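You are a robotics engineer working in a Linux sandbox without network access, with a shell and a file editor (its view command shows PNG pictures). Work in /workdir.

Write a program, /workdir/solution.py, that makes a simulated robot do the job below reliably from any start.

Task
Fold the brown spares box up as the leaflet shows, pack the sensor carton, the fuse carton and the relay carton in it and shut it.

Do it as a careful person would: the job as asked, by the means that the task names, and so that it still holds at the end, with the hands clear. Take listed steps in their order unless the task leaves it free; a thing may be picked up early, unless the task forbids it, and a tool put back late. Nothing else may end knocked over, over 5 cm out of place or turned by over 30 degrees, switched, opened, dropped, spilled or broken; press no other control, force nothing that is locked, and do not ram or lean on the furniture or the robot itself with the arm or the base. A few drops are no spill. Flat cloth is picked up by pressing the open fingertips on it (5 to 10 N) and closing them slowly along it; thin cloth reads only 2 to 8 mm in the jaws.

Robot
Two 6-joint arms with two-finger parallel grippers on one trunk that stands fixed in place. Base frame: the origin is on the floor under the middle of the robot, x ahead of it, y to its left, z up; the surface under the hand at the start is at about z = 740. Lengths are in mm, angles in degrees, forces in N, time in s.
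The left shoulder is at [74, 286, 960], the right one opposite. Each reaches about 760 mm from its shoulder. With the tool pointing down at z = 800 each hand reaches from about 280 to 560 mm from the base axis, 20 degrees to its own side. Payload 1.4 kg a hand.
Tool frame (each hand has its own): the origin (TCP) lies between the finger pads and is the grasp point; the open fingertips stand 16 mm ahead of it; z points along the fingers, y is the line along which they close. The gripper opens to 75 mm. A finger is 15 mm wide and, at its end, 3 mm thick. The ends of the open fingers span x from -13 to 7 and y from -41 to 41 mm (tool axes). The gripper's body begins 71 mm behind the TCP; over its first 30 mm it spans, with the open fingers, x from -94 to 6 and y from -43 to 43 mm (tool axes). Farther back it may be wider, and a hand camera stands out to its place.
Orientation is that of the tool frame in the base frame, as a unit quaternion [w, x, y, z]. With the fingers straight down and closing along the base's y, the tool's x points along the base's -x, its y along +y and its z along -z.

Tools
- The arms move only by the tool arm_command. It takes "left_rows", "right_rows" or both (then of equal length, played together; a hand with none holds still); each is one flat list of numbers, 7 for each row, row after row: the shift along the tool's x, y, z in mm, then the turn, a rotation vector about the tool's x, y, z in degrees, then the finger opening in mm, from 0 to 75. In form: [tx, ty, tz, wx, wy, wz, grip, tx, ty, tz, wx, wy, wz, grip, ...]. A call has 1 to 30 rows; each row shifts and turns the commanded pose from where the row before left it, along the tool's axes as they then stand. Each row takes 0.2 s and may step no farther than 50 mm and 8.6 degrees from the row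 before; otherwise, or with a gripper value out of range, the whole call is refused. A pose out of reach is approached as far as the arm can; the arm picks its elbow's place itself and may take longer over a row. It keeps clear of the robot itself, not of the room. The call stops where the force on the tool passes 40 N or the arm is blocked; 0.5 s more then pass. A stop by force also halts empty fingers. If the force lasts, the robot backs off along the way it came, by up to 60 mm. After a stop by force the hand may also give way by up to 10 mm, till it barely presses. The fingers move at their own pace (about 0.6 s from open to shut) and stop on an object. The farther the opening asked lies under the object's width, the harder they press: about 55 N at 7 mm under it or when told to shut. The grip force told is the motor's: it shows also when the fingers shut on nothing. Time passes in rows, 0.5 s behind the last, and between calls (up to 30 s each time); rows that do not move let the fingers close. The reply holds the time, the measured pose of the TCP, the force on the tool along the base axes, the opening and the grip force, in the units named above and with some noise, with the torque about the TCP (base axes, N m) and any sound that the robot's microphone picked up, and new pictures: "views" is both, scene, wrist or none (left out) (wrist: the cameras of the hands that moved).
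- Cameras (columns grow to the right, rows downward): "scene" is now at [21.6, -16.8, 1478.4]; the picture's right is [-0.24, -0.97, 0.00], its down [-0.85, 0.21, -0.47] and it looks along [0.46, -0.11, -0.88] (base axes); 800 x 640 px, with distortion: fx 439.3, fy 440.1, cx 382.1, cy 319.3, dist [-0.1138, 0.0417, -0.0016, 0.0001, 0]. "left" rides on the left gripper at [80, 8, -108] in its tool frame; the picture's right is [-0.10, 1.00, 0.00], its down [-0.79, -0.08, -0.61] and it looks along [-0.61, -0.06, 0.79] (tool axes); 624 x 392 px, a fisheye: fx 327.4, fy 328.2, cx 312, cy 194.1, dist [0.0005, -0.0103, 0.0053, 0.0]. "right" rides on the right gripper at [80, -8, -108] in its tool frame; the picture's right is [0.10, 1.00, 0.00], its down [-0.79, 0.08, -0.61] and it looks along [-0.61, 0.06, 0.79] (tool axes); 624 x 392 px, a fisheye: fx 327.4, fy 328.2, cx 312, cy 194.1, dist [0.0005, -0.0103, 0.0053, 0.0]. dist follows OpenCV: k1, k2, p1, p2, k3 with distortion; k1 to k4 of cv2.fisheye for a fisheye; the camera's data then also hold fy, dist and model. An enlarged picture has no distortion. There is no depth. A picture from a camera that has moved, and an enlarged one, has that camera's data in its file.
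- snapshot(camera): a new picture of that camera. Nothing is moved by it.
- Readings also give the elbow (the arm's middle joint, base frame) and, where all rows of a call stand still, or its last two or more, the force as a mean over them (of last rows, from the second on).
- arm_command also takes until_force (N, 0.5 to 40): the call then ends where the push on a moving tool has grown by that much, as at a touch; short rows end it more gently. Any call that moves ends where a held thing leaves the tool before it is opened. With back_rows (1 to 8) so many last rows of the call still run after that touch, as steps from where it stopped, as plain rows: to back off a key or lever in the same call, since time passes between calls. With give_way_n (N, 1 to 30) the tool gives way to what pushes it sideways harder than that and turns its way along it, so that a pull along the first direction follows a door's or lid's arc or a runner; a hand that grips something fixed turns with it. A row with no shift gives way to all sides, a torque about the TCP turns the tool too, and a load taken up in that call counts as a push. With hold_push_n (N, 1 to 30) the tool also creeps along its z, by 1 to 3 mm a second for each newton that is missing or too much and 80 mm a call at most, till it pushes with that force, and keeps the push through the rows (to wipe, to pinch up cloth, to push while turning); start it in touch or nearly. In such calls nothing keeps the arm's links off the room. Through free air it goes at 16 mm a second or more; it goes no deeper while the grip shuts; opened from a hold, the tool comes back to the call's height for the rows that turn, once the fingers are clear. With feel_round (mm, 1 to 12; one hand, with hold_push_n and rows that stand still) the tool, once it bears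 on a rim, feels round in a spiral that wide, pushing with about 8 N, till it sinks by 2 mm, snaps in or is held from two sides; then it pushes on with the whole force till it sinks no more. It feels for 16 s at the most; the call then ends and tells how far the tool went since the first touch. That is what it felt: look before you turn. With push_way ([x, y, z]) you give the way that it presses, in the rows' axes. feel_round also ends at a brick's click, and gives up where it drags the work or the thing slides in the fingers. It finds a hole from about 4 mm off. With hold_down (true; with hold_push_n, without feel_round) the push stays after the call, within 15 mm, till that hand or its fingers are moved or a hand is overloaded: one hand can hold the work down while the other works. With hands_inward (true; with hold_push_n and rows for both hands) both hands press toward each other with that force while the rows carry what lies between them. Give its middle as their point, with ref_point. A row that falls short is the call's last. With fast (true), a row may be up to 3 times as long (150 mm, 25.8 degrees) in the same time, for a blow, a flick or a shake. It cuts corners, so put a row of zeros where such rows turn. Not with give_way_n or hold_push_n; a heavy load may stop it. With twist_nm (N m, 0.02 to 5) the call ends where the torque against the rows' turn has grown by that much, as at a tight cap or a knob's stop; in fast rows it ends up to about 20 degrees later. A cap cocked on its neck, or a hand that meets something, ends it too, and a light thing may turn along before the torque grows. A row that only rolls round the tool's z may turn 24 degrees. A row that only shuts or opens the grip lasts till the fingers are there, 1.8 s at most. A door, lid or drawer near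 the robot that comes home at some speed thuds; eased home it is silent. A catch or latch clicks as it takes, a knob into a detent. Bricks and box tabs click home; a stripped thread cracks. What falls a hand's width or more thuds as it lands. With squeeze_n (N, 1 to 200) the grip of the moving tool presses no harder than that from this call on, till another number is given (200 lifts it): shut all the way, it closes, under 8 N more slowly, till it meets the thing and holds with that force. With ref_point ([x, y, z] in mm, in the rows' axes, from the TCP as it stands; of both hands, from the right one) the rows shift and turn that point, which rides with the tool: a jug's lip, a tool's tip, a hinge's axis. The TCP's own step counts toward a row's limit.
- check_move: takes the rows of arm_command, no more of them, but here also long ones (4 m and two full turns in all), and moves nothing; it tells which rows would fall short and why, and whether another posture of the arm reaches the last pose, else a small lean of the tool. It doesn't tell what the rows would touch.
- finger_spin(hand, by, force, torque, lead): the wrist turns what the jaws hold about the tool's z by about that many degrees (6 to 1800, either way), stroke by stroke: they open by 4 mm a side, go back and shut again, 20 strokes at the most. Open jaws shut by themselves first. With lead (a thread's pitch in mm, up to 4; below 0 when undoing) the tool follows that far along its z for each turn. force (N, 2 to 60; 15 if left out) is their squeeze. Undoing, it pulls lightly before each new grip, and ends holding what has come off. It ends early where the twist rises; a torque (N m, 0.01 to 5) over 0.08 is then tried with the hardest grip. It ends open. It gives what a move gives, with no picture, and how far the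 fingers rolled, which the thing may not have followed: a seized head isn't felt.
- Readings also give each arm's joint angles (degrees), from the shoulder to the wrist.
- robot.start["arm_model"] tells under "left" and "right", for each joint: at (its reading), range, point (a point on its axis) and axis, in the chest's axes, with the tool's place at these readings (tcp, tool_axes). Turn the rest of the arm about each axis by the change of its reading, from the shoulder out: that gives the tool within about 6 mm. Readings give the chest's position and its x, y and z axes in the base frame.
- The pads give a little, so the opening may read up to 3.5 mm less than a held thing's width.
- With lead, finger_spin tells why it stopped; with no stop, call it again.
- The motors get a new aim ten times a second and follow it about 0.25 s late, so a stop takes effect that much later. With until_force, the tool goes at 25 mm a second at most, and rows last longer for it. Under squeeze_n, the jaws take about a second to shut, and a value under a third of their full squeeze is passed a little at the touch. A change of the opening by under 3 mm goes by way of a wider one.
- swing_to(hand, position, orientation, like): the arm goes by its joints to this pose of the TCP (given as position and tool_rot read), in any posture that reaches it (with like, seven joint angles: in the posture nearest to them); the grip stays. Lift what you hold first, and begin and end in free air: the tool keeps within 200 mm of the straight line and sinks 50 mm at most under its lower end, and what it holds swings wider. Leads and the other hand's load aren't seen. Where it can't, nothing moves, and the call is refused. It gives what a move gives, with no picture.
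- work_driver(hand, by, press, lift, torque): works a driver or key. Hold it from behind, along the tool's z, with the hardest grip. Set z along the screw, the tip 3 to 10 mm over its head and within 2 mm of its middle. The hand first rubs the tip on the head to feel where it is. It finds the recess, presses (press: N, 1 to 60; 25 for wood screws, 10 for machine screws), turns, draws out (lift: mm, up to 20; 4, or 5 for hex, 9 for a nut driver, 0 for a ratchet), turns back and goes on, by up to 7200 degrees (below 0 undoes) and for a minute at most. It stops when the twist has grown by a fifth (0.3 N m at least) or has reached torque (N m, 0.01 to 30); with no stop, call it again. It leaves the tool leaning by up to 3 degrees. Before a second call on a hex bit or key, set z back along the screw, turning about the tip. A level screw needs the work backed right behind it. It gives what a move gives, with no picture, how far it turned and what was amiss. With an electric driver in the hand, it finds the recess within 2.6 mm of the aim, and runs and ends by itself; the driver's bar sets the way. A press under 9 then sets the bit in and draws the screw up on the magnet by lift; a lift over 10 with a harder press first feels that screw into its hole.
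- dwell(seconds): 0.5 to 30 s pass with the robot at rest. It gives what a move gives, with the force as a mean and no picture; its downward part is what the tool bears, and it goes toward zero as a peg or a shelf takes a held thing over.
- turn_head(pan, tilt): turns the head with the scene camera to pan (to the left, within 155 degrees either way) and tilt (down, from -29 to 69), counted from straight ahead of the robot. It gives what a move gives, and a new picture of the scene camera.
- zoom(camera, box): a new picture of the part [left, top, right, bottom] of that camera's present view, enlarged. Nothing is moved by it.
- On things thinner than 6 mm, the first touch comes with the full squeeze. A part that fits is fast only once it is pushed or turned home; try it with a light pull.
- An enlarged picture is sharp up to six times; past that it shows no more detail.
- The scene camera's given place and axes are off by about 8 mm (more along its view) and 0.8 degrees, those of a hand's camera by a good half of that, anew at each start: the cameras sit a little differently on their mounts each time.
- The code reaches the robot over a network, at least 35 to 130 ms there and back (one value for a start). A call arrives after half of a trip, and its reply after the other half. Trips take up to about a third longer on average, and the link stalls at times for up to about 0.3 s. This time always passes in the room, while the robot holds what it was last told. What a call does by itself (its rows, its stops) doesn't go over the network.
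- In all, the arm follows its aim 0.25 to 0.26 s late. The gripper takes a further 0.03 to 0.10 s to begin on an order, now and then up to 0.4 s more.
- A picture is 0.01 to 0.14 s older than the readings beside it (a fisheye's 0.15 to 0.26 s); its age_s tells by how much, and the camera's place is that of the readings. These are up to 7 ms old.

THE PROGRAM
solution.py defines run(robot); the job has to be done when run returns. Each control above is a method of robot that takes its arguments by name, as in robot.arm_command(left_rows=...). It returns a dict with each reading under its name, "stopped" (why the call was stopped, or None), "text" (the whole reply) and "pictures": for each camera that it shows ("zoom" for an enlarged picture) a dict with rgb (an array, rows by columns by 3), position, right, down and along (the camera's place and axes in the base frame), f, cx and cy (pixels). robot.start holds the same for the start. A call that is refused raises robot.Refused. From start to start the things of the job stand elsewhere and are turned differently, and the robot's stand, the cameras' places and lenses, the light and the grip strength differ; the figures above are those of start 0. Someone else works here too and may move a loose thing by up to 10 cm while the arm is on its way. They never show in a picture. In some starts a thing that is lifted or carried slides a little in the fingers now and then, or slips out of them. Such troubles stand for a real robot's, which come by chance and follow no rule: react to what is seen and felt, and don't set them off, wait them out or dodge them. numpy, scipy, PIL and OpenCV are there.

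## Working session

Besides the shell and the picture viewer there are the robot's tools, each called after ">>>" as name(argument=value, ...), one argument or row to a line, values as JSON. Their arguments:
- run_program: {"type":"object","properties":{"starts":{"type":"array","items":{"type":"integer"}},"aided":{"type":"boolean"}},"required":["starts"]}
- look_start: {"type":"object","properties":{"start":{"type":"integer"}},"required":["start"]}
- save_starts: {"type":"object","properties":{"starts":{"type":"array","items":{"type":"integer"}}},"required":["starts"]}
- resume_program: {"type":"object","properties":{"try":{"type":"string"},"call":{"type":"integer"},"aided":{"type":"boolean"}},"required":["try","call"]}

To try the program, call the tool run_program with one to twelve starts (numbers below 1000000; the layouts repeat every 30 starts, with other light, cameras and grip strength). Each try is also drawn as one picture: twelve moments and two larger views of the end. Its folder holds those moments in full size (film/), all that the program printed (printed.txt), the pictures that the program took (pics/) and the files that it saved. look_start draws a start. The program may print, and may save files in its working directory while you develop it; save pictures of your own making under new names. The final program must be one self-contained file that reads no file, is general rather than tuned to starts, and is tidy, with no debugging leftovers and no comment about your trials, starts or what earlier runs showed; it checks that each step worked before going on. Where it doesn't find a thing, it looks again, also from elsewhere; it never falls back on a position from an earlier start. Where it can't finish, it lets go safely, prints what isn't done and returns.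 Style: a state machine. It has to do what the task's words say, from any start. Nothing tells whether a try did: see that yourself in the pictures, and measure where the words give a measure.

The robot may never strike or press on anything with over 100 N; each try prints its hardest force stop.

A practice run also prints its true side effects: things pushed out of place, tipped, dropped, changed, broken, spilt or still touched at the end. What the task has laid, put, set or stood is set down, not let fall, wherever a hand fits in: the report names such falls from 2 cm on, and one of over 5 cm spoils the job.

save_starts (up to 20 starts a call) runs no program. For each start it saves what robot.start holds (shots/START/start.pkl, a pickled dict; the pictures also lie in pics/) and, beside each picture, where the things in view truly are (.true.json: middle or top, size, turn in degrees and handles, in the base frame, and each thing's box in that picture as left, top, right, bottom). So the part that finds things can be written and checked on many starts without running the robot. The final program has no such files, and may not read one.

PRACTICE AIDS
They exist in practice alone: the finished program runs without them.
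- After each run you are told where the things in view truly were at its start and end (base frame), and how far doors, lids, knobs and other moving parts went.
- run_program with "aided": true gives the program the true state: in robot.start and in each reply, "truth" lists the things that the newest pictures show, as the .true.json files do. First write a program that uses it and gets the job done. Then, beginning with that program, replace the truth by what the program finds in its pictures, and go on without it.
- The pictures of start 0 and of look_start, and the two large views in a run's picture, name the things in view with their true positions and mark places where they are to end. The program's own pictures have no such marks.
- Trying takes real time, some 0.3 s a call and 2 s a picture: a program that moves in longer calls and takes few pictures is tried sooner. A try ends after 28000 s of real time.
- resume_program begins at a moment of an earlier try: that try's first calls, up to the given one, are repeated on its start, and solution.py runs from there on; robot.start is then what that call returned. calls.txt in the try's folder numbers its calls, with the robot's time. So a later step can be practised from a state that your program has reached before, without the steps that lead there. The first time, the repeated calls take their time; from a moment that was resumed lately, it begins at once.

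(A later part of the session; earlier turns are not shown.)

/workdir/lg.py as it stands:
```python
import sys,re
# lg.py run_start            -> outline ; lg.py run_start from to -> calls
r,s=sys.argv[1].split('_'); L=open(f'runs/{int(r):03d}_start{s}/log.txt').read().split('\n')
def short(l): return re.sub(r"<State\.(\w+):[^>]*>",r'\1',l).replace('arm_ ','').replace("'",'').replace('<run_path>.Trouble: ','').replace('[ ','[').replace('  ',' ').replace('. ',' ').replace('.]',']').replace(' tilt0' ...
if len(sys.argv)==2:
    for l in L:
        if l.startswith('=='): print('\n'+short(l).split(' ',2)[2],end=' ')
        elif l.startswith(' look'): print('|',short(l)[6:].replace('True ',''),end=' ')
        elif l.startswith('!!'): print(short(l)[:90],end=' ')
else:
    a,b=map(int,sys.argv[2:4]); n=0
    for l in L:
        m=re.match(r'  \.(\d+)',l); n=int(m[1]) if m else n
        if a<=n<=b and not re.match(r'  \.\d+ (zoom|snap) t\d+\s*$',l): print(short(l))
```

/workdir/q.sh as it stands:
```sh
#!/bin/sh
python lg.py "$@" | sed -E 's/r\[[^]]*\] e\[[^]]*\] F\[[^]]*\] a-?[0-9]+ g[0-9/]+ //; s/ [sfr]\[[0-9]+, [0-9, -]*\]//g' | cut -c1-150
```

```bash
cd /workdir && cat p2.py
```

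```text
# -------------------------------------------------------------------- arms

TIP = 16.0
WRIST_TO_TIP = np.array([44.0, 0.0, 166.3 + TIP])
UPPER_ARM, FOREARM, WRIST = np.array([0, 0, 264.0]), np.array([245, 0, 60.0]), 74.0
JOINT_LOW = np.array([-145, -85, 24, -86, -86, -115])
JOINT_HIGH = np.array([145, 115, 172, 86, 86, 115])
JOINT_STIFFNESS = np.array([85, 85, 90, 25, 22, 10])
JOINT_FRICTION = np.array([0.4, 1.0, 0.85, 0.9, 0.85, 0.85])
JOINT_DROOP = np.array([0, 0.2, 0, 0.2, 0, 0])
MAX_JOINT_LEAD, MAX_TOOL_LEAD = 9.0, 128.0
# The hand's outermost corners, from the fingertips.
HAND_CORNERS = np.array([(x, y * side, z) for side in SIDES
                         for x, y, z in ((86, 14, -138), (-94, 43, -88), (6, 43, -88), (0, 24, 0))])
BODY_SLACK, HOLDING = 12.0, 6.0

# A way point: the middle of the fingertips, the tool's axes, the opening, and
# the force that the fingertips are to exert there.
Way = namedtuple('Way', 'tip axes grip push', defaults=(0, (0, 0, 0)))
STILL = Way(None, None, None, None)
Row = namedtuple('Row', 'numbers way')


def pointing(face, lean=0, toward=None):
    """Tool axes with the fingers down and the gripper's body toward heading
    `face`; the fingertips lean by `lean` toward heading `toward`."""
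    toward = face if toward is None else toward
    return turn(heading(toward - 90), lean) @ turn(Z, face) @ np.diag([-1.0, 1, -1])


def touching(point, axes, grip, spot, push=(0, 0, 0)):
    """The way point that brings `spot` of the hand (tool axes) to `point`."""
    return Way(np.asarray(point, float) - axes @ spot, axes, grip, push)


def mirror(way, side):
    """A way point of the right hand, as the hand on `side` would do it."""
    if side == RIGHT:
        return way
    flip = np.diag([-1.0, 1, 1])
    return Way(None if way.tip is None else flip @ way.tip,
               None if way.axes is None else flip @ way.axes @ np.diag([1.0, -1, 1]),
               way.grip, None if way.push is None else flip @ way.push)


def carried(way, transform):
    """The way point after the frame it is given in has been moved."""
    rotation = transform[:3, :3]
    return Way(None if way.tip is None else apply(transform, way.tip),
               None if way.axes is None else rotation @ way.axes,
               way.grip, None if way.push is None else rotation @ way.push)


def body_gap(pose):
    """How far a hand at this pose stays ahead of the robot's own body."""
    x, _, z = apply(pose, HAND_CORNERS).T
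    return (x - np.interp(z, [900, 1020], [185, 140])).min()


class Arm:
    """One arm: its kinematics, its calibration and the pose it was last given."""

    def __init__(self, side, reply):
        self.name = 'right' if side == RIGHT else 'left'
        self.shoulder = np.array([60.0, -300.0 * side, 960.0])
        self.joint_error, self.base_error = np.zeros(6), np.zeros(3)
        self.given_mount = np.linalg.inv(self.reading(reply)) @ camera_frame(reply['pictures'][self.name])
        self.mount = self.given_mount
        self.way = Way(None, None, reply[self.name + '_grip_width'])
        self.restart(reply)

    def reading(self, reply):
        """The frame of the fingertips as the motors tell it."""
        w, *vector = reply[self.name + '_tool_rot']
        size = np.linalg.norm(vector)
        axes = turn(np.array(vector) / size, 2 * np.degrees(np.arctan2(size, w)))
        return frame(axes, reply[self.name + '_position'] + TIP * axes[:, 2])

    def true_pose(self, reply):
        pose = self.forward(self.inverse(self.reading(reply)) + self.joint_error)[0]
        pose[:3, 3] += self.base_error
        return pose

    def restart(self, reply):
        """Take up the plan from where the arm has come to rest."""
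        self.aim = self.reading(reply)
        self.drift = np.zeros(6)
        self.settle(reply)

    def settle(self, reply):
        pose = self.true_pose(reply)
        self.way = Way(pose[:3, 3], pose[:3, :3], self.way.grip, np.zeros(3))
        self.joints = self.inverse(self.reading(reply))

    def forward(self, joints):
        """The fingertips' frame, and its shift (mm) and turn per radian of each joint."""
        links = (20 * X, UPPER_ARM, FOREARM, WRIST * X, 0 * X, 0 * X)
        axes, point, pivots = np.eye(3), self.shoulder, []
        for axis, angle, link in zip((Z, Y, Y, Y, Z, X), joints - [0, 0, 90, 0, 0, 0], links):
            pivots.append((axes @ axis, point))
            axes = axes @ turn(axis, angle)
            point = point + axes @ link
        axes = axes @ turn(Y, 90)
        tip = point + axes @ WRIST_TO_TIP
        turns, points = map(np.array, zip(*pivots))
        return frame(axes, tip), np.hstack([np.cross(turns, tip - points), turns]).T

    def inverse(self, pose):
        wrist = pose[:3, 3] - pose[:3, :3] @ WRIST_TO_TIP - self.shoulder
        yaw = np.arctan2(wrist[1], wrist[0])
        hand = turn(Z, -np.degrees(yaw)) @ pose[:3, :3] @ turn(Y, -90)
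        pitch = np.pi / 2 - np.arctan2(hand[0, 0], -hand[2, 0])
        swing, roll = np.arcsin(hand[1, 0]), np.arctan2(-hand[1, 2], hand[1, 1])
        out = np.hypot(*wrist[:2]) - 20 - WRIST * np.cos(pitch)
        up = wrist[2] + WRIST * np.sin(pitch)
        upper, fore, reach = UPPER_ARM[2], np.linalg.norm(FOREARM), np.hypot(out, up)

        def corner(a, b, opposite):
            return np.arccos(np.clip((a * a + b * b - opposite ** 2) / (2 * a * b), -1, 1))

        lift = np.arctan2(out, up) - corner(upper, reach, fore)
        elbow = np.pi + np.arctan2(FOREARM[2], FOREARM[0]) - corner(upper, fore, reach)
        return np.degrees([yaw, lift, elbow, pitch + np.pi / 2 - lift - elbow, swing, roll])

    def joints_for(self, tip, axes):
        """The readings that put the fingertips truly there, or None if out of reach."""
        joints = self.inverse(frame(axes, tip - self.base_error)) - self.joint_error
        if (joints < JOINT_LOW).any() or (joints > JOINT_HIGH).any():
            return None
        return joints if body_gap(self.forward(joints)[0]) > -BODY_SLACK else None

    def nearest_joints(self, tip, axes, most=60):
        """Like joints_for, but the tool leans by up to `most` to get there."""
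        across = np.cross(tip - self.shoulder, Z)
        across /= np.linalg.norm(across)
        for lean in sorted(range(-most, most + 1), key=abs):
            joints = self.joints_for(tip, turn(across, lean) @ axes)
            if joints is not None:
                return joints
        return None

    def resolve(self, way):
        """Fill in what a way point leaves as it is."""
        return Way(*(old if new is None else new for old, new in zip(self.way, way)))

    def aim_for(self, way):
        """The pose to command so that the soft joints reach `way` and exert its push."""
        joints = self.nearest_joints(way.tip, way.axes)
        if joints is None:
            raise Trouble(f'the {self.name} hand cannot reach {np.round(way.tip)}')
        self.drift = np.clip(self.drift + (joints - self.joints) / 0.12, -1, 1)
        self.way, self.joints = way, joints
        lever = self.forward(joints)[1][:3]
        lead = lever.T @ way.push / 1000 / JOINT_STIFFNESS
        excess = max(1, np.linalg.norm(lever @ lead) / MAX_TOOL_LEAD,
                     np.degrees(np.abs(lead).max()) / MAX_JOINT_LEAD)
        joints = joints + np.degrees(lead) / excess + JOINT_FRICTION * self.drift - JOINT_DROOP
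        pose = self.forward(np.clip(joints, JOINT_LOW - 2, JOINT_HIGH + 2))[0]
        return frame(origin=max(0, -body_gap(pose)) * X) @ pose

    def step_to(self, pose):
        """The shift of the TCP (base axes) and the turn (tool axes) from the last aim."""
        shift = apply(pose, -TIP * Z) - apply(self.aim, -TIP * Z)
        return shift, turn_vector(self.aim[:3, :3].T @ pose[:3, :3])

    def rows_needed(self, pose):
        shift, rotation = self.step_to(pose)
        return 1 + int(max(np.linalg.norm(shift) / 49.5, np.linalg.norm(rotation) / 8.5))

    def rows_to(self, pose, count):
        shift, rotation = self.step_to(pose)
        axes, self.aim = self.aim[:3, :3], pose
        return [Row([*(axes @ turn(rotation, row / count)).T @ shift / count,
                     *rotation / count, np.clip(self.way.grip, 0, 75)], self.way) for row in range(count)]


class Hands:
    """Moves both arms along way points."""

    ROW_SHIFT, ROW_TURN, ROW_PUSH, ROWS_PER_CALL = 25.0, 6.0, 8.0, 30

    def __init__(self, robot):
        self.robot, self.reply = robot, robot.start
        self.arms = {side: Arm(side, robot.start) for side in SIDES}
        self.clicks = 0
        self.laden = None
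        self.astray = set()

    def plan(self, paths):
        rows = {side: [] for side in paths}
        for index in range(max(map(len, paths.values()))):
            legs, count = {}, 1
            for side, path in paths.items():
                start = self.arms[side].way
                end = self.arms[side].resolve(path[min(index, len(path) - 1)])
                rotation = turn_vector(start.axes.T @ end.axes)
                legs[side] = start, end, rotation
                count = max(count, np.linalg.norm(end.tip - start.tip) / self.ROW_SHIFT,
                            np.linalg.norm(rotation) / self.ROW_TURN,
                            np.linalg.norm(end.push - start.push) / self.ROW_PUSH)
            for part in span(0, count, 1) / count:
                aims = {side: self.arms[side].aim_for(Way(
                    start.tip + (end.tip - start.tip) * part, start.axes @ turn(rotation, part),
                    start.grip + (end.grip - start.grip) * part,
                    start.push + (end.push - start.push) * part))
                    for side, (start, end, rotation) in legs.items()}
                needed = max(self.arms[side].rows_needed(aim) for side, aim in aims.items())
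                for side, aim in aims.items():
                    rows[side] += self.arms[side].rows_to(aim, needed)
        return rows

    def follow(self, paths, work=np.eye(4), retries=2, **options):
        """Play each hand's way points, given in the frame `work`, side by side. Where a
        jolt stops a hand that is pressing or bending card, the rest is tried again."""
        paths = {side: [carried(way, work) for way in path] for side, path in paths.items() if path}
        paths = {**{side: [STILL] for side, arm in self.arms.items() if arm.way.push.any()}, **paths}
        before = {side: dict(vars(self.arms[side])) for side in paths}
        try:
            rows = self.plan(paths)
        except Trouble:
            for side in paths:
                vars(self.arms[side]).update(before[side])
            raise
        total = max(map(len, rows.values()))
        for first in range(0, total, self.ROWS_PER_CALL):
            last = first + self.ROWS_PER_CALL
            stop = self.send({side: rows[side][first:last] for side in rows}, options if last >= total else {})
            if not stop:
                continue
            where = re.search(r'row (\d+)', stop)
            if where and retries:
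                rest = {side: [row.way for row in rows[side][first + int(where[1]) - 1:]] for side in rows}
                pressing = any(np.linalg.norm(path[0].push) > 8 for path in rest.values() if path)
                if ('the force' in stop and pressing and retries > 1) or ('held thing left' in stop and not self.laden):
                    return self.follow(rest, retries=retries - 1, **options)
            raise Trouble(stop)
        if self.astray:
            raise Trouble('a hand fell short of its way')
        return None

    def send(self, rows, options):
        """Play these rows; returns why they were stopped, if they were."""
        lists = {self.arms[side].name + '_rows': np.ravel([row.numbers for row in rows[side]]).tolist()
                 for side in rows}
        try:
            self.reply = self.robot.arm_command(**lists, **options)
        except self.robot.Refused as refusal:
            self.astray.update(SIDES)
            stop = str(refusal)
        else:
            self.clicks += (self.reply.get('heard') or '').count('click')
            self.astray.update(side for side in rows
                               if f'{self.arms[side].name} hand out of reach' in self.reply['text'])
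            stop = self.reply['stopped']
        if stop:
            for arm in self.arms.values():
                arm.restart(self.reply)
        return stop

    def player(self, work, side=RIGHT):
        """A function that plays paths written for the right hand leading and the
        left one helping; with side LEFT it plays their mirror image."""
        def play(lead=(), helper=(), **options):
            self.follow({side: [mirror(way, side) for way in lead],
                         -side: [mirror(way, side) for way in helper]}, work, **options)
        return play

    def both(self, path, work, **options):
        """The right hand follows the path and the left one its mirror image."""
        self.player(work)(path, [mirror(way, LEFT) for way in path], **options)

    def wait(self, seconds):
        self.reply = self.robot.dwell(seconds=seconds)

    def height(self, side, spot=(0, 0, 0)):
        """How far above the table a spot of the hand (tool axes) has come to rest."""
        return apply(self.arms[side].true_pose(self.reply), spot)[2] - TABLE

    def correct_height(self, side, surface):
        """Where a pressing fingertip reads well below the surface, correct the readings and say so."""
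        error = surface - self.height(side)
        if error > 4:
            self.arms[side].base_error = self.arms[side].base_error + error * Z
        return error > 4

    def opening(self, side):
        return self.reply[self.arms[side].name + '_grip_width']

    def squeeze(self, side):
        return self.reply[self.arms[side].name + '_gripper_force']

    def resume_aim(self, arm):
        """Give the arm its aim outright, after rows that it could not follow."""
        rotation = np.radians(turn_vector(arm.aim[:3, :3]))
        half = np.linalg.norm(rotation) / 2
        try:
            self.reply = self.robot.swing_to(
                hand=arm.name, position=apply(arm.aim, -TIP * Z).tolist(),
                orientation=np.r_[np.cos(half), rotation * np.sin(half) / (2 * half)].tolist(),
                like=self.reply[arm.name + '_joint angles'])
        except self.robot.Refused:
            arm.restart(self.reply)

    def let_go(self):
        """Set down what is carried, stop pushing, open the fingers and draw them clear."""
        astray, self.astray = self.astray, set()
        if self.laden:
            tip, axes, grip, _ = self.arms[self.laden].way
            side, self.laden = self.laden, None
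            if self.squeeze(side) > HOLDING:
                self.follow({side: [Way((*tip[:2], z), axes, grip) for z in span(tip[2], TABLE, 6)]})
        paths = {}
        for side, arm in self.arms.items():
            tip, axes, grip, _ = arm.way
            wide, back = min(75, grip + 20), tip - 40 * axes[:, 2]
            paths[side] = [Way(tip, axes, grip), Way(tip, axes, wide), STILL, Way(back, axes, wide),
                           Way((*back[:2], np.clip(back[2], TABLE + 110, TABLE + 220)), axes, wide)]
        self.follow(paths)
        for side in astray:
            self.resume_aim(self.arms[side])
```

```bash
cd /workdir && ./q.sh 102_95 180 200; grep -n "held thing left" runs/102_start95/printed.txt | cut -c1-600; cat dev.py
```

```text
 look True 0.98 [393 106 -90] [4 -2 1] BW=39/44 L=10/3
== PACK (carry, PACK) 0 t544 ck180
 .181 t547 r[63 408 202] e[2 2 2] F[-5 1 2] g0/41 
 .182 t553 l[-102 -15 12] e[0 0 -6] F[3 -1 3] g2/58 box[390 108 -91]
 .183 t558 l[18 7 84] e[-5 3 -4] F[0 -1 -2] g30/0 box[375  9 -2]
 .184 t560 r[29 281 193] e[2 2 -2] F[6 0 -2] g0/40 l[25 -68 189] e[-3 -1 -5] F[0 1 -3] g30/0 
 look True 0.98 [380  8 -2] [5 -1 0] BW=37/44
== PACK (pack, sensor) 0 t560 ck183
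 .187 t565 l[-329 -31 65] e[-3 1 0] F[0 0 3] g75/0 
 .188 t567 l[-327 -42 39] e[-1 -1 -1] F[0 0 3] g75/0 
 .189 t571 l[-326 -38 -3] e[0 -2 -2] F[-1 0 8] g44/57 
 .190 t572 l[-328 -26 42] e[-1 10 2] F[0 0 -2] g44/57
 .191 t575 l[-104 -2 55] e[-47 -2 57] F[2 4 -1] g39/0 !stopped in row 12 (left hand): the held thing left the tool; the commanded pose is now the meas
!! TROUBLE stopped in row 12 (left hand): the held thing left the tool; the commanded pose is now the measured one
 .192 t577 r[198 -6 221] e[-1 2 1] F[-1 3 2] g20/0 l[-105 -4 118] e[-2 4 8] F[0 0 -3] g59/0 
== PACK (trouble, PACK) 0 t577 ck183
 .193 t579 r[175 -15 190] e[-1 0 0] F[1 5 2] g20/0 l[-183 -17 194] e[-9 9 3] F[0 -1 -3] g59/0 
 look True 0.98 [380  8 -2] [5 -1 0]
== PACK (pack, sensor) 1 t579 ck192
 .196 t582 l[-189 11 72] e[-3 7 7] F[0 0 3] g75/0 
 .197 t584 l[-186 0 46] e[-1 6 6] F[-1 0 2] g75/0 
 .198 t589 l[-186 1 3] e[-1 2 4] F[0 1 5] g44/57
 .199 t590 l[-183 13 49] e[2 14 9] F[1 0 -2] g44/57
 .200 t595 l[-58 1 8] e[-1 1 10] F[1 1 4] g44/57
1:Trouble while packing the cartons: stopped in row 12 (left hand): the held thing left the tool; the commanded pose is now the measured one


# ---- development harness (not part of the final program)
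import pickle as _pk, os as _os, json as _js, traceback as _tb
np.set_printoptions(precision=1,suppress=True,linewidth=200)
_KEYS={'FW':'front','WT':'top','IW':'inner','BW':'back','L':'lid','LF':'flap'}
for _n,_s in(('R',1),('L',-1)): _KEYS.update({_n+'S':('side',_s),_n+'FE':('ear',_s,-1),_n+'BE':('ear',_s,1),_n+'LW':('wing',_s)})
_CFG=_js.load(open('/workdir/cfg.json'))
def _log(*a): print(*a,file=open('log.txt','a'))
class _Spy:
    def __init__(s,r): s.r=r; s.start=r.start; s.Refused=r.Refused; s.n=0; s.ang={}; s.said={}; s.place=None; s.t=r.start.get('t',0); s.cart={}; s.job=None; s.see(r.start)
    def see(s,r):
        for t in r.get('truth') or []:
            n=t['name'].replace('brown spares box','').strip()
            if n=='': s.place=np.array([*t['centre'][:2],wrap(t['yaw']+90)]); s.tilt=t['tilt']
            elif 'now' in t: s.ang[''.join(w[0] for w in n.split()).upper()]=t['now']
            elif 'carton' in n: s.cart[n[0]]=[int(x) for x in(*t['centre'],wrap(t['yaw']+90,180),t['tilt'])]
    def news(s):
        o=[f'{k}={v:.0f}' for k,v in s.ang.items() if abs(v-s.said.get(k,0))>1.9]+[f'{k}{v}' for k,v in s.cart.items() if v!=s.said.get(k)]
        s.said.update({k:v for k,v in s.ang.items() if abs(v-s.said.get(k,0))>1.9}); s.said.update(s.cart)
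        if s.place is not None and str((s.place,s.tilt))!=s.said.get('p'): s.said['p']=str((s.place,s.tilt)); o.append(f'box{s.place.astype(int)} tilt{s.tilt}')
        return ' '.join(o)
    def __getattr__(s,name):
        def call(**k):
            if name=='arm_command' and s.job and s.job.state.name in _CFG.get('watch',{}) and 'views' not in k: k['views']=_CFG['watch'][s.job.state.name]
            s.n+=1; r=getattr(s.r,name)(**k); s.t=r.get('t',s.t); s.see(r); o=''
            if name=='arm_command' and s.job:
                B=np.linalg.inv(s.job.box.frame)
                for a in s.job.hands.arms.values():
                    if a.name+'_rows' in k:
                        p=a.true_pose(r)[:3,3]; o+=f" {a.name[0]}{apply(B,p).round().astype(int)} e{(B[:3,:3]@(p-a.way.tip)).round().astype(int)} F{(B[:3,:3]@r[a.name+'_force']).round().astype(int)} {'a%.0f '%np.degrees(np.arcsin((B@a.true_pose(r))[1,2])) if s.job.state.name=='SHUT' else ''}g{r[a.name+'_grip_width']:.0f}/{r[a.name+'_gripper_force']:.0f}"
                o+=''.join(' !'+l[:200] for l in r['text'].split('\n') if l and not l.startswith(('t:','left_','right_','chest','head','stops so','left joints','right joints')))
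            _log(f'  .{s.n} {name[:4]} t{s.t:.0f}',' '.join(o.split()),s.news()); return r
        return call
def run(robot):
    spy=_Spy(robot)
    if robot.start.get('t',1)>0:
        spy.n,start,d=_pk.load(open(_CFG['resume'],'rb')); spy.start=start; job=Job(spy)
        job.state=State[d['state']]; job.tries=Counter({(k[0],State[k[1][6:]]) if isinstance(k,tuple) and str(k[1]).startswith('State.') else k:v for k,v in d['tries'].items()})
        vars(job).update(d['job']); job.pending=d['pending'] and (d['pending'][0],d['pending'][1] and Box(d['pending'][1]))
        vars(job.hands).update(d['hands']); vars(job.scene).update(d['scene']); job.scene.box=Box(d['box'])
        for k,v in d['views'].items(): setattr(job.scene,k,View(*v))
        for k,a in job.hands.arms.items(): vars(a).update(d['arms'][k]); a.way=Way(*a.way)
        exec(_CFG.get('patch',''))
    else: job=Job(spy)
    spy.job=job; step=job.step; measure=job.scene.measure; attempt=job.attempt; cal=job.scene.calibrate; recover=job.recover
    def _measure(guesses,hinges):
        ok=measure(guesses,hinges); b=job.box
        _log(' look',ok,f'{job.scene.view.agreement(b):.2f}',b.place.round(),'' if spy.place is None else (b.place-spy.place).round(),*[f'{k}={b[v]:.0f}/{spy.ang.get(k,-1):.0f}' for k,v in _KEYS.items() if v in (hinges or {})])
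        _pk.dump(([dict(g) for g in guesses],hinges,job.scene.view.camera,dict(b),spy.ang,spy.place),open(f'look_{spy.n:03d}.pkl','wb')); return ok
    def _attempt(a,l): _log('==',job.state.name,a,job.tries[a],f't{spy.t:.0f} ck{spy.ck}'); return attempt(a,l)
    def _cal(r):
        m=cal(r); _log(' cal',m,*[(a.joint_error,a.base_error) for a in job.hands.arms.values()]); return m
    def _recover(): _log('!! TROUBLE',_tb.format_exc().strip().split('\n')[-1][:250]); return recover()
    def _step():
        sc=job.scene; spy.ck=spy.n
        if sc.overview and _CFG.get('ck',1):
            d=dict(state=job.state.name,tries={(k[0],str(k[1])) if isinstance(k,tuple) and isinstance(k[1],State) else k:v for k,v in job.tries.items()},
              job={k:v for k,v in vars(job).items() if k not in('hands','scene','state','tries','pending') and not callable(v)},pending=job.pending and (job.pending[0],job.pending[1] and dict(job.pending[1])),
              hands={k:({a:b for a,b in v.items() if a!='pictures'} if k=='reply' else v) for k,v in vars(job.hands).items() if k not in('robot','arms')},box=dict(sc.box),
              scene={k:v for k,v in vars(sc).items() if k not in('robot','hands','box','overview','view') and not callable(v)},views={k:({**getattr(sc,k).lens,'rgb':np.uint8(getattr(sc,k).lens['rgb'])},getattr(sc,k).camera) for k in('overview','view')},
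              arms={k:{**vars(a),'way':tuple(a.way)} for k,a in job.hands.arms.items()})
            st={**spy.start,'pictures':{k:v for k,v in spy.start['pictures'].items() if k!='scene'}}
            if not _os.path.exists(f'ck_{spy.n}.pkl'): _pk.dump((spy.n,st,d),open(f'ck_{spy.n}.pkl','wb'))
        if job.state.name in _CFG.get('stop',[]) or spy.t>_CFG.get('tmax',1e9): raise GiveUp
        step()
    job.step=_step; job.scene.measure=_measure; job.attempt=_attempt; job.scene.calibrate=_cal; job.recover=_recover
    job.run()
    if job.state is State.DONE:
        a=dict(spy.ang); spy.dwell(seconds=30); spy.snapshot(camera='scene'); print('creep',*[f'{k} {a.get(k)}>{spy.ang.get(k)}' for k in('BW','L','LF')])
    print(job.state.name,f't{spy.t:.0f}',{str(k).replace("'",''):v for k,v in job.tries.items() if v>1})
```

```bash
cd /workdir; echo; python lg.py 102_136 0 34; echo; python lg.py 102_141 0 30
```

```text
== SURVEY survey 0 t0 ck0
 .1 t3 r[344 243 201] e[-1 3 1] F[3 4 2] g75/0 l[-346 237 201] e[-1 -3 1] F[0 4 1] g75/0 s[606, 254, 752, -53, 0] f[461, -290, 750, -76, 0] r[567, -298, 753, 7, 0] box[475 15 -31]
 .2 turn t4 
 cal 1 (array([0.1, -0.3, -0.3, 1.5, 0.6, 0.6]), array([6.7, 0.7, -4.8])) (array([0.9, -0.4, -0.3, 1.8, -0.5, -1.9]), array([5.3, -0.7, -3.1]))
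== CLEAR clear 0 t4 ck2
 .3 t11 r[265 147 65] e[-3 1 0] F[1 1 3] g75/0 
 .4 t13 r[262 145 41] e[-2 1 1] F[0 2 1] g75/0 
 .5 t18 r[262 145 -1] e[-2 1 0] F[1 2 7] g39/29 f[463, -289, 750, -77, 0]
 .6 t19 r[261 147 36] e[-3 3 -4] F[1 0 -1] g39/29 f[466, -289, 785, -77, 0]
 .7 t25 r[375 86 -1] e[1 -3 1] F[0 1 6] g39/29 f[352, -352, 750, 0, 1]
 .8 t28 r[372 95 89] e[-2 7 -1] F[0 0 -2] g50/0 f[352, -352, 750, 0, 0]
 .9 t30 r[432 -14 202] e[1 3 2] F[-1 0 -2] g75/0 l[-162 -371 199] e[-2 1 -1] F[-2 1 2] g75/0 
== CLEAR clear 1 t30 ck8
 .11 t37 r[220 245 67] e[-1 2 2] F[1 1 3] g75/0 
 .12 t39 r[213 241 41] e[-2 1 1] F[1 -1 1] g75/0 
 .13 t44 r[211 238 1] e[-4 -2 2] F[4 -5 5] g41/30 r[566, -291, 753, 5, 0]
 .14 t45 r[212 240 35] e[-2 0 -5] F[-2 2 -2] g41/30 r[567, -294, 785, 5, 1]
 .15 t49 r[319 183 0] e[1 0 2] F[-1 0 3] g41/30 r[463, -353, 753, 0, 1]
 .16 t51 r[320 189 90] e[2 6 0] F[0 0 -2] g52/0 r[464, -356, 753, 1, 0]
 .17 t54 r[434 -15 201] e[2 2 1] F[-2 2 1] g72/0 l[-161 -372 199] e[-1 0 -1] F[0 0 1] g75/0 
== CLEAR clear 2 t54 ck16
 .19 t60 l[-274 -9 64] e[0 0 -1] F[-4 6 1] g75/0 
 .20 t62 l[-272 -10 34] e[0 0 -6] F[-4 7 0] g75/0 
 .21 t67 l[-273 -5 3] e[0 3 4] F[-2 2 7] g44/30 
 .22 t68 l[-275 -2 34] e[-2 6 -6] F[1 -2 -1] g45/0 s[608, 254, 778, -52, 2]
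 .23 t73 l[-206 -266 17] e[3 -5 19] F[4 -3 26] g44/28 s[349, 327, 752, 0, 0]
 .24 t74 l[-206 -266 1] e[3 -4 -89] F[1 0 4] g55/0 !stopped in row 1 (left hand):  40 N  
!! TROUBLE stopped in row 1 (left hand):  40 N 
 .25 t76 r[434 -17 222] e[0 -1 2] F[-1 4 2] g72/0 l[-205 -267 111] e[-4 8 1] F[2 0 -2] g75/0 
== CLEAR (trouble, CLEAR) 0 t76 ck16
 .26 t78 r[431 -16 200] e[-1 1 0] F[0 1 2] g72/0 l[-160 -372 200] e[-1 0 0] F[1 1 -3] g75/0 
== PLACE slide 0 t78 ck27
 .28 t85 r[107 12 4] e[1 0 1] F[0 1 13] g0/38 l[-103 -47 3] e[3 -1 0] F[0 -3 11] g0/38 
 .29 t87 r[144 19 3] e[0 2 0] F[-4 1 10] g0/39 l[-11 -141 4] e[-3 12 1] F[-4 4 9] g0/38 box[418 -4 -9]
 .30 t89 r[129 21 65] e[-5 7 2] F[1 -1 -2] g0/39 l[-16 -142 63] e[1 4 0] F[1 -1 -3] g0/39 box[417 -3 -9]
 .31 t91 r[239 46 106] e[-1 5 -4] F[2 -3 0] g0/38 l[-126 -172 107] e[-6 4 -3] F[2 -4 0] g0/39 
 look True 0.97 [418 -2 -9] [1 0 0]
== PLACE slide 1 t91 ck30
 .33 t94 r[110 14 3] e[0 -3 0] F[2 0 11] g0/39 l[-110 0 3] e[-1 0 0] F[-1 0 11] g0/38 
 .34 t96 r[104 23 3] e[7 -10 0] F[6 -7 10] g0/39 l[-109 -23 4] e[-1 16 1] F[-1 6 8] g0/38 box[412  0 -3]

== SURVEY survey 0 t0 ck0
 .1 t3 r[347 242 201] e[2 2 1] F[-1 4 2] g75/0 l[-346 241 200] e[-1 1 0] F[1 0 2] g75/0 s[404, 172, 752, 7, 0] f[357, -262, 750, -19, 0] r[618, -259, 753, -86, 0] box[500 -33 -176]
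 .2 turn t4 
 cal 1 (array([-0.1, -1 , -0.5, 0 , 0 , 1.1]), array([-3.2, 1.7, -6.4])) (array([-0.3, -0.1, 0.1, 3.8, 1.6, 1.1]), array([15.2, -1.7, -1.3]))
== CLEAR clear 0 t4 ck2
 .3 t9 r[-219 158 65] e[0 -1 0] F[-2 0 2] g75/0 
 .4 t11 r[-215 155 40] e[1 0 0] F[0 -1 2] g75/0 
 .5 t16 r[-215 157 -1] e[0 2 0] F[-1 0 8] g39/42 f[357, -263, 750, -18, 0]
 .6 t17 r[-215 145 43] e[1 -10 3] F[0 1 -1] g39/43 f[369, -262, 793, -18, 2]
 .7 t20 r[-307 165 -1] e[0 3 1] F[1 0 5] g39/43 f[356, -351, 750, 0, 1]
 .8 t24 r[-307 156 91] e[0 -7 1] F[1 0 -2] g50/0 f[356, -350, 750, 0, 0]
 .9 t26 r[-294 281 201] e[-1 0 1] F[1 1 -3] g75/0 l[396 228 201] e[0 -2 1] F[0 -3 2] g75/0 
== CLEAR clear 1 t26 ck8
 .11 t31 l[210 82 65] e[-1 -1 0] F[0 -1 3] g75/0 
 .12 t33 l[213 78 40] e[2 -1 0] F[0 1 3] g75/0 
 .13 t37 l[216 79 0] e[3 0 1] F[0 2 8] g44/47 s[403, 175, 752, 7, 0]
 .14 t38 l[213 72 40] e[0 -7 0] F[0 1 -2] g45/0 s[410, 173, 790, 7, 2]
 .15 t42 l[372 116 12] e[1 3 14] F[0 2 18] g44/42 s[356, 328, 752, 0, 0]
 .16 t43 l[373 115 2] e[2 2 -88] F[0 1 4] g55/0 !stopped in row 1 (left hand):  40 N  
!! TROUBLE stopped in row 1 (left hand):  40 N 
 .17 t45 r[-295 280 221] e[0 0 1] F[1 -4 2] g75/0 l[372 114 111] e[-2 -7 1] F[-1 -1 -3] g75/0 
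== CLEAR (trouble, CLEAR) 0 t45 ck8
 .18 t47 r[-293 279 199] e[1 -1 -1] F[-1 1 2] g75/0 l[395 231 200] e[1 0 0] F[-1 -1 -3] g75/0 
== CLEAR clear 2 t47 ck17
 .20 t54 r[-239 -103 70] e[-3 -1 5] F[1 8 0] g75/0 
 .21 t58 r[-225 -72 45] e[0 -3 5] F[0 0 2] g75/0 r[617, -259, 753, -87, 0]
 .22 t61 r[-235 -114 31] e[-2 -1 5] F[0 1 9] g0/42 
 .23 t66 r[-265 7 88] e[-1 -5 2] F[1 1 -2] g0/42 r[500, -298, 753, -87, 0]
 .24 t69 r[-294 283 201] e[-1 1 1] F[1 -4 2] g75/0 l[398 227 203] e[2 0 3] F[0 -1 -1] g75/0 
== CLEAR clear 3 t69 ck23
 .26 t74 r[-264 18 68] e[-1 -2 3] F[-1 0 2] g75/0 
 .27 t77 r[-260 13 41] e[0 -2 1] F[0 -2 2] g75/0 
 .28 t82 r[-260 17 2] e[0 1 3] F[0 1 8] g41/42 r[498, -298, 753, -87, 0]
 .29 t83 r[-259 13 36] e[1 -3 -4] F[0 0 -3] g41/43 r[503, -297, 786, -87, 1]
 .30 t89 r[-319 55 2] e[-3 2 4] F[0 1 4] g41/43 r[462, -354, 753, -1, 1]
```

```bash
cd /workdir && cat p4.py
```

```text
# --------------------------------------------------------------- the scene

ROBOT_FRAME = on_table((0, 0, 0))
LOOKOUTS = ((345, 240, 200), (200, 300, 230))
SLOTS = {'sensor': -57, 'fuse': 2, 'relay': 59}


def distances(mask):
    """For each cell of the plan, how far off the nearest cell of the mask is."""
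    return CELL * cv2.distanceTransform(np.uint8(mask == 0), cv2.DIST_L2, 5)


def least(layer, points):
    """The smallest value that a layer of the plan has under these points."""
    return sample(layer, cells(np.reshape(points, (-1, 3)))).min()


def grasp_height(carton):
    """How high the fingertips take a carton: zero unless it has tipped on its side."""
    return max(0, carton[5] - 26)


class Scene:
    """What is known of the table and the things on it, and the looks that tell it."""

    def __init__(self, robot, hands):
        self.robot, self.hands = robot, hands
        self.head_fix = np.eye(4)
        self.box, self.cartons = Box.flat(), {}
        self.overview = self.view = None
        self.table = self.obstacles = self.front = None
        self.folding_spot = self.wing_spot = None

    def head_view(self, picture):
        return View(picture, self.head_fix @ camera_frame(picture))

    def hand_view(self, side):
        arm, reply = self.hands.arms[side], self.hands.reply
        return View(reply['pictures'][arm.name], arm.true_pose(reply) @ arm.mount)

    def wide_view(self):
        return self.head_view(self.robot.snapshot(camera='scene')['pictures']['scene'])

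    def close_view(self, box):
        half = np.array([152, 122])
        middle = self.overview.project(apply(box.frame, (0, 50, 0)))
        middle = np.clip(middle, half, self.overview.evidence.shape[::-1] - half)
        corners = np.r_[middle - half, middle + half].astype(int).tolist()
        return self.head_view(self.robot.zoom(camera='scene', box=corners)['pictures']['zoom'])

    def stand_back(self, lookout=LOOKOUTS[0], **options):
        self.hands.both([Way(lookout, pointing(90), 75), STILL], ROBOT_FRAME, **options)

    def stand_by(self, box):
        """Bring the hands to where they hide nothing of the box, and above all of it."""
        corners = apply(np.linalg.inv(ROBOT_FRAME), np.vstack(box.solids() + self.box.moved(box.place).solids()))
        ahead, height = np.clip(box['x'] - 20, 330, 390), max(110, corners[:, 2].max() + 40)
        self.hands.follow({side: [mirror(Way(
            (np.clip((side * corners[:, 0]).max() + 70, 130, 380), ahead, height),
            pointing(90, 25, 180), None), side)] for side in SIDES}, ROBOT_FRAME)

    def survey(self, attempt):
        """Find the blank, the table, the cartons and whatever else stands there."""
        self.stand_back(LOOKOUTS[attempt % len(LOOKOUTS)])
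        picture = self.robot.turn_head(pan=0, tilt=61 - 3 * attempt)['pictures']['scene']
        self.overview = self.view = self.head_view(picture)
        self.box = self.view.search_box(self.box)
        if self.view.agreement(self.box) < 0.6:
            raise Trouble('the blank is not in view')
        self.calibrate([self.robot.start])
        seen, self.table = self.view.table_top()
        self.front = PLAN[self.table & (np.abs(PLAN[..., 1]) < 50), 0].min()
        self.find_cartons(CARTONS, self.view)
        things = self.box.solids() + list(map(carton_solid, self.cartons.values()))
        free = np.uint8(seen) | cv2.dilate(self.view.shadow(things), disc(9))
        free = cv2.morphologyEx(free, cv2.MORPH_CLOSE, disc(11))
        self.obstacles = (free == 0) & (PLAN[..., 0] > np.maximum(430, 1.15 * np.abs(PLAN[..., 1])))
        self.folding_spot = self.clear_spot(408, 398, 112, [(300, 110), (215, 160), (150, 290)])
        self.wing_spot = self.clear_spot(325, 295, 35, [(310, 280)])

    def calibrate(self, replies):
        """Bring the head camera and both arms into accord over the flat blank.
        Returns how many of its pictures the less successful hand could use."""
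        view, arms, to_box = self.view, self.hands.arms.values(), np.linalg.inv(self.box.frame)
        result = view.align(lambda values: to_box @ view.camera @ twist(values), HEAD_SPREAD, (5, 3))
        if not result:
            raise Trouble("the blank's outline is not clear")
        for arm in arms:
            calibrate_mount(arm, [reply['pictures'][arm.name] for reply in [self.robot.start, *replies]])
        matched = min([calibrate_arm(arm, self.box, replies) for arm in arms])
        shift = (ARM_SAG[6:] - np.mean([arm.base_error for arm in arms], 0)) * [1, 1, 0]
        for arm in arms:
            arm.base_error = arm.base_error + shift
            arm.settle(self.hands.reply)
        self.box = self.box.moved(self.box.place + shift)
        view.camera = frame(origin=shift) @ view.camera @ twist(result[0])
        self.head_fix = view.camera @ np.linalg.inv(camera_frame(view.lens))
        return matched

    def look(self, hinges=None, expected=None):
        """Measure the box's place and the given hinges. It is either as
        expected, or as it was, or else it is searched for."""
        guesses = [expected, self.box] if expected else [self.box]
        self.stand_by(guesses[0])
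        if self.measure(guesses, hinges):
            return
        self.stand_back()
        view = self.wide_view()
        if not self.measure([view.search_box(guess) for guess in guesses], hinges):
            raise Trouble('the box does not look as it should')

    def measure(self, guesses, hinges):
        self.view = self.close_view(guesses[0])
        box = max((self.view.fit_box(guess, hinges) for guess in guesses),
                  key=lambda fitted: self.view.card_score(fitted.solids()))
        if self.view.agreement(box) < 0.86:
            return False
        self.box = box
        return True

    def is_tilted(self, side):
        """Whether the blank is raised on this side, over the other side's crease."""
        view = self.close_view(self.box)
        scores = {angle: view.card_score(self.box.changed({('side', -side): angle}).solids(
            about(-side * HALF_WIDTH * X, -side * Y, angle))) for angle in range(0, 50, 5)}
        return max(scores, key=scores.get) >= 30

    def viewpoints(self, first):
        yield first or self.wide_view()
        for lookout in LOOKOUTS:
            self.stand_back(lookout, views='wrist')
            yield self.wide_view()
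            yield from map(self.hand_view, SIDES)

    def find_cartons(self, names, first=None):
        missing = set(names)
        for view in self.viewpoints(first):
            for name in sorted(missing):
                carton = view.find_carton(name, self.table)
                if carton is not None:
                    self.cartons[name] = carton
                    missing.remove(name)
            if not missing:
                return
        raise Trouble(f'the {" and the ".join(sorted(missing))} carton cannot be found')

    def room(self, solids=()):
        """For each cell of the plan, the distance to the obstacles and these solids."""
        return distances(self.obstacles | paint(PLAN.shape[:2], map(cells, solids)))

    def clear_spot(self, wish, nearest, margin, zones):
        """A place for the box, `wish` ahead of the robot if it can be and `margin` behind
        the table's edge, where the zones (their reach to the left and ahead) are free."""
        wish, nearest = np.maximum((wish, nearest), self.front + margin)

        def cost(spot):
            ahead, left, _ = (PLAN[self.obstacles] - spot).T
            depth = max(np.min([wide - left, far - ahead, left + 150], 0).max(initial=0)
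                        for wide, far in zones)
            return 3 * depth + np.hypot(spot[0] - wish, spot[1])

        return min((np.array([x, y, 0]) for x in np.linspace(nearest, wish, 6)
                    for y in range(-80, 1, 10)), key=cost)

    def is_in_slot(self, name):
        """Whether the last look shows the carton lying flat in its place in the box."""
        inside = paint(PLAN.shape[:2], [cells(self.box.solids()[0])])
        carton = self.view.find_carton(name, inside, CARD)
        if carton is None or grasp_height(carton):
            return False
        corners = apply(np.linalg.inv(self.box.frame), carton_solid(carton))[:, :2]
        within = (np.abs(corners) < [HALF_WIDTH + 2, HALF_DEPTH - 3]).all()
        return within and abs(corners[:, 0].mean() - SLOTS[name]) < 22

    def gap_to_box(self, name):
        """How far the middle of a carton lies outside the box's walls, once these stand."""
        x, y, _ = np.abs(apply(np.linalg.inv(self.box.frame), (*self.cartons[name][:2], TABLE)))
        return max(x - HALF_WIDTH, y - HALF_DEPTH) if self.box['front'] > 80 else np.inf


# -------------------------------------------------------- moving the cartons

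LANE, HOVER, LIFTED, OVER_WALL, TOPPLE = 305.0, 40.0, 40.0, WALL_TOP + 24, 50.0


def in_the_way(scene, solid):
    """Whether a carton lies in the lane that the box and the hands need, or
    too near the robot to be packed from there."""
    right = min(scene.folding_spot[1] + 25, scene.wing_spot[1] + 25, 0) - LANE
    return (solid[:, 1].max() > right and solid[:, 1].min() < LANE - 20) or solid[:, 0].mean() < 295


def parking_place(scene, name):
    """A free place on the table for a carton, beside the lane."""
    others = [carton_solid(scene.cartons[other]) for other in CARTONS if other != name]
    room, edge, fixtures = scene.room(others + scene.box.solids()), distances(~scene.table), scene.room()
    side = np.sign(scene.cartons[name][1])
    offset = next(y for y in range(300, 500, 5)
                  if not in_the_way(scene, carton_solid((400, side * (y - 22), 0, *CARTONS[name]))))

    def cost(place):
        solid = carton_solid((*place, *CARTONS[name]))
        lacks = (20 - least(edge, solid), 45 - least(room, solid), 100 - least(fixtures, solid))
        return np.maximum(lacks, 0) @ [30, 20, 5] + abs(place[0] - 360) + 2 * abs(place[1])

    return min(((x, side * (offset + y), 0) for x in range(340, 521, 10) for y in range(0, 91, 15)), key=cost)


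def choose_grasp(scene, arm, carton):
    """The frame of the handiest grasp and the tool's axes in it, if there is one."""
    room, options = scene.room(), []
    for yaw in (carton[2], carton[2] + 180):
        work = on_table((*carton[:2], yaw)) @ frame(origin=grasp_height(carton) * Z)
        for lean in range(-25, 31, 5):
            tip, axes, *_ = carried(Way(5 * Z, pointing(90, lean)), work)
            if all(arm.nearest_joints(tip - margin * X, axes, 4) is not None for margin in (0, 2 * BODY_SLACK)):
                crowding = max(0, 30 - least(room, apply(frame(axes, tip), HAND_CORNERS)))
                outward = abs(wrap(yaw + 20 * np.sign(arm.shoulder[1])))
                askew = arm.joints_for(tip, axes) is None
                options.append((abs(lean - 10) + outward / 4 + crowding + 12 * askew, work, pointing(90, lean)))
    return min(options, key=lambda option: option[0])[1:] if options else None


def reaching(place, side):
    """Tool axes that suit a carton too far off or too near to be grasped."""
    return pointing(0, 30) if place[0] > 300 else pointing(80 * side, 24, 180)


def hover(hands, scene, name, side):
    """Bring the open hand close over a carton, guided by the hand's camera."""
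    arm, heights = hands.arms[side], (95, 75, 65)
    for look in range(6):
        carton = scene.cartons[name]
        beside = frame(origin=(max(carton[0] - 35, 235), carton[1], TABLE))
        work, axes = choose_grasp(scene, arm, carton) or (beside, reaching(carton, side))
        lowest = WALL_TOP + 10 if scene.gap_to_box(name) < 0 else 0
        hands.follow({side: [Way(max(z, lowest) * Z, axes, 75) for z in heights] + [STILL] * 3}, work, views='wrist')
        near = np.linalg.norm(PLAN[..., :2] - carton[:2], axis=-1) < 170
        found = scene.hand_view(side).find_carton(name, near & scene.table, cut_off=60)
        if found is None:
            raise Trouble(f'the {name} carton is not under the hand')
        scene.cartons[name] = found
        across, along, _ = np.abs(apply(np.linalg.inv(on_table(carton)), (*found[:2], TABLE)))
        if look and across < 7 and along < 14 and abs(wrap(found[2] - carton[2], 180)) < 10 and found[5] == carton[5]:
            return
        heights = (58, 48, HOVER)
    raise Trouble(f'the {name} carton does not keep its place')


def drag_carton(hands, scene, name, side):
    """Press a fingertip on a carton that cannot be grasped, and draw it to where it can."""
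    x, y, *_, height = scene.cartons[name]
    start = np.array([max(x, 218), y, TABLE + height])
    way = (np.array([400, -330 * side, 0]) - start) * [1, 1, 0]
    way /= np.linalg.norm(way)
    start, axes = start - 4 * way, reaching(start, side)
    hands.follow({side: [Way(start + 25 * Z, axes), STILL, STILL] + press(start, axes, 6, 20)})
    hands.follow({side: [Way(start + by * way, axes, 0, 2.5 * way - 6 * Z) for by in span(0, 130, 8)]
                  + lift_off(start + 130 * way, axes, 60)})


def move_carton(hands, scene, name, goal, height):
    """Carry a carton to the place `goal`, passing just before it at this height; returns whether it was
    set down there. One out of reach is drawn nearer instead, and a tipped one is laid flat on the table."""
    side = LEFT if scene.cartons[name][1] > 0 else RIGHT
    hover(hands, scene, name, side)
    arm, carton, boxed = hands.arms[side], scene.cartons[name], scene.gap_to_box(name) < 0
    grasp = choose_grasp(scene, arm, carton)
    if grasp is None:
        drag_carton(hands, scene, name, side)
        return False
    (work, axes), width, tipped = grasp, carton[3], grasp_height(carton) > 0
    tight, loose, wide = width - 6, width + 10, width + (18 if boxed else 35)
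    hands.follow({side: [Way(z * Z, axes, wide) for z in span(HOVER + 15 * boxed, -1, 6)]
                  + [Way(-Z, axes, grip, -2.5 * Z) for grip in (wide, wide, *span(wide, tight, 9), tight, tight)]}, work)
    if hands.squeeze(side) < HOLDING:
        raise Trouble(f'the fingers missed the {name} carton')
    hands.laden = side
    hands.follow({side: [Way(z * Z, axes, tight) for z in (15, height if boxed else LIFTED)]}, work)
    work = on_table(parking_place(scene, name) if tipped else goal)
    upright = frame(origin=grasp_height(carton) * Z)
    resting = about(-side * width / 2 * X, Y, -side * TOPPLE * tipped) @ upright

    def held(pose, shift, grip=tight):
        return carried(Way(0 * Z, axes, grip), frame(origin=shift) @ pose)

    gate = np.clip(apply(np.linalg.inv(work), arm.way.tip), -190, 190) * X
    hands.follow({side: [held(upright, gate + height * Z), held(upright, height * Z), STILL]
                  + [held(resting, z * Z) for z in span(height, -2, 9)] + [STILL]}, work)
    hands.laden, seated = None, hands.height(side) < CARD + 8
    hands.follow({side: [held(resting, z * resting[:3, 2], loose) for z in (-2, -2, -2, 12, 30, 90)]}, work)
    return seated and not tipped
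```

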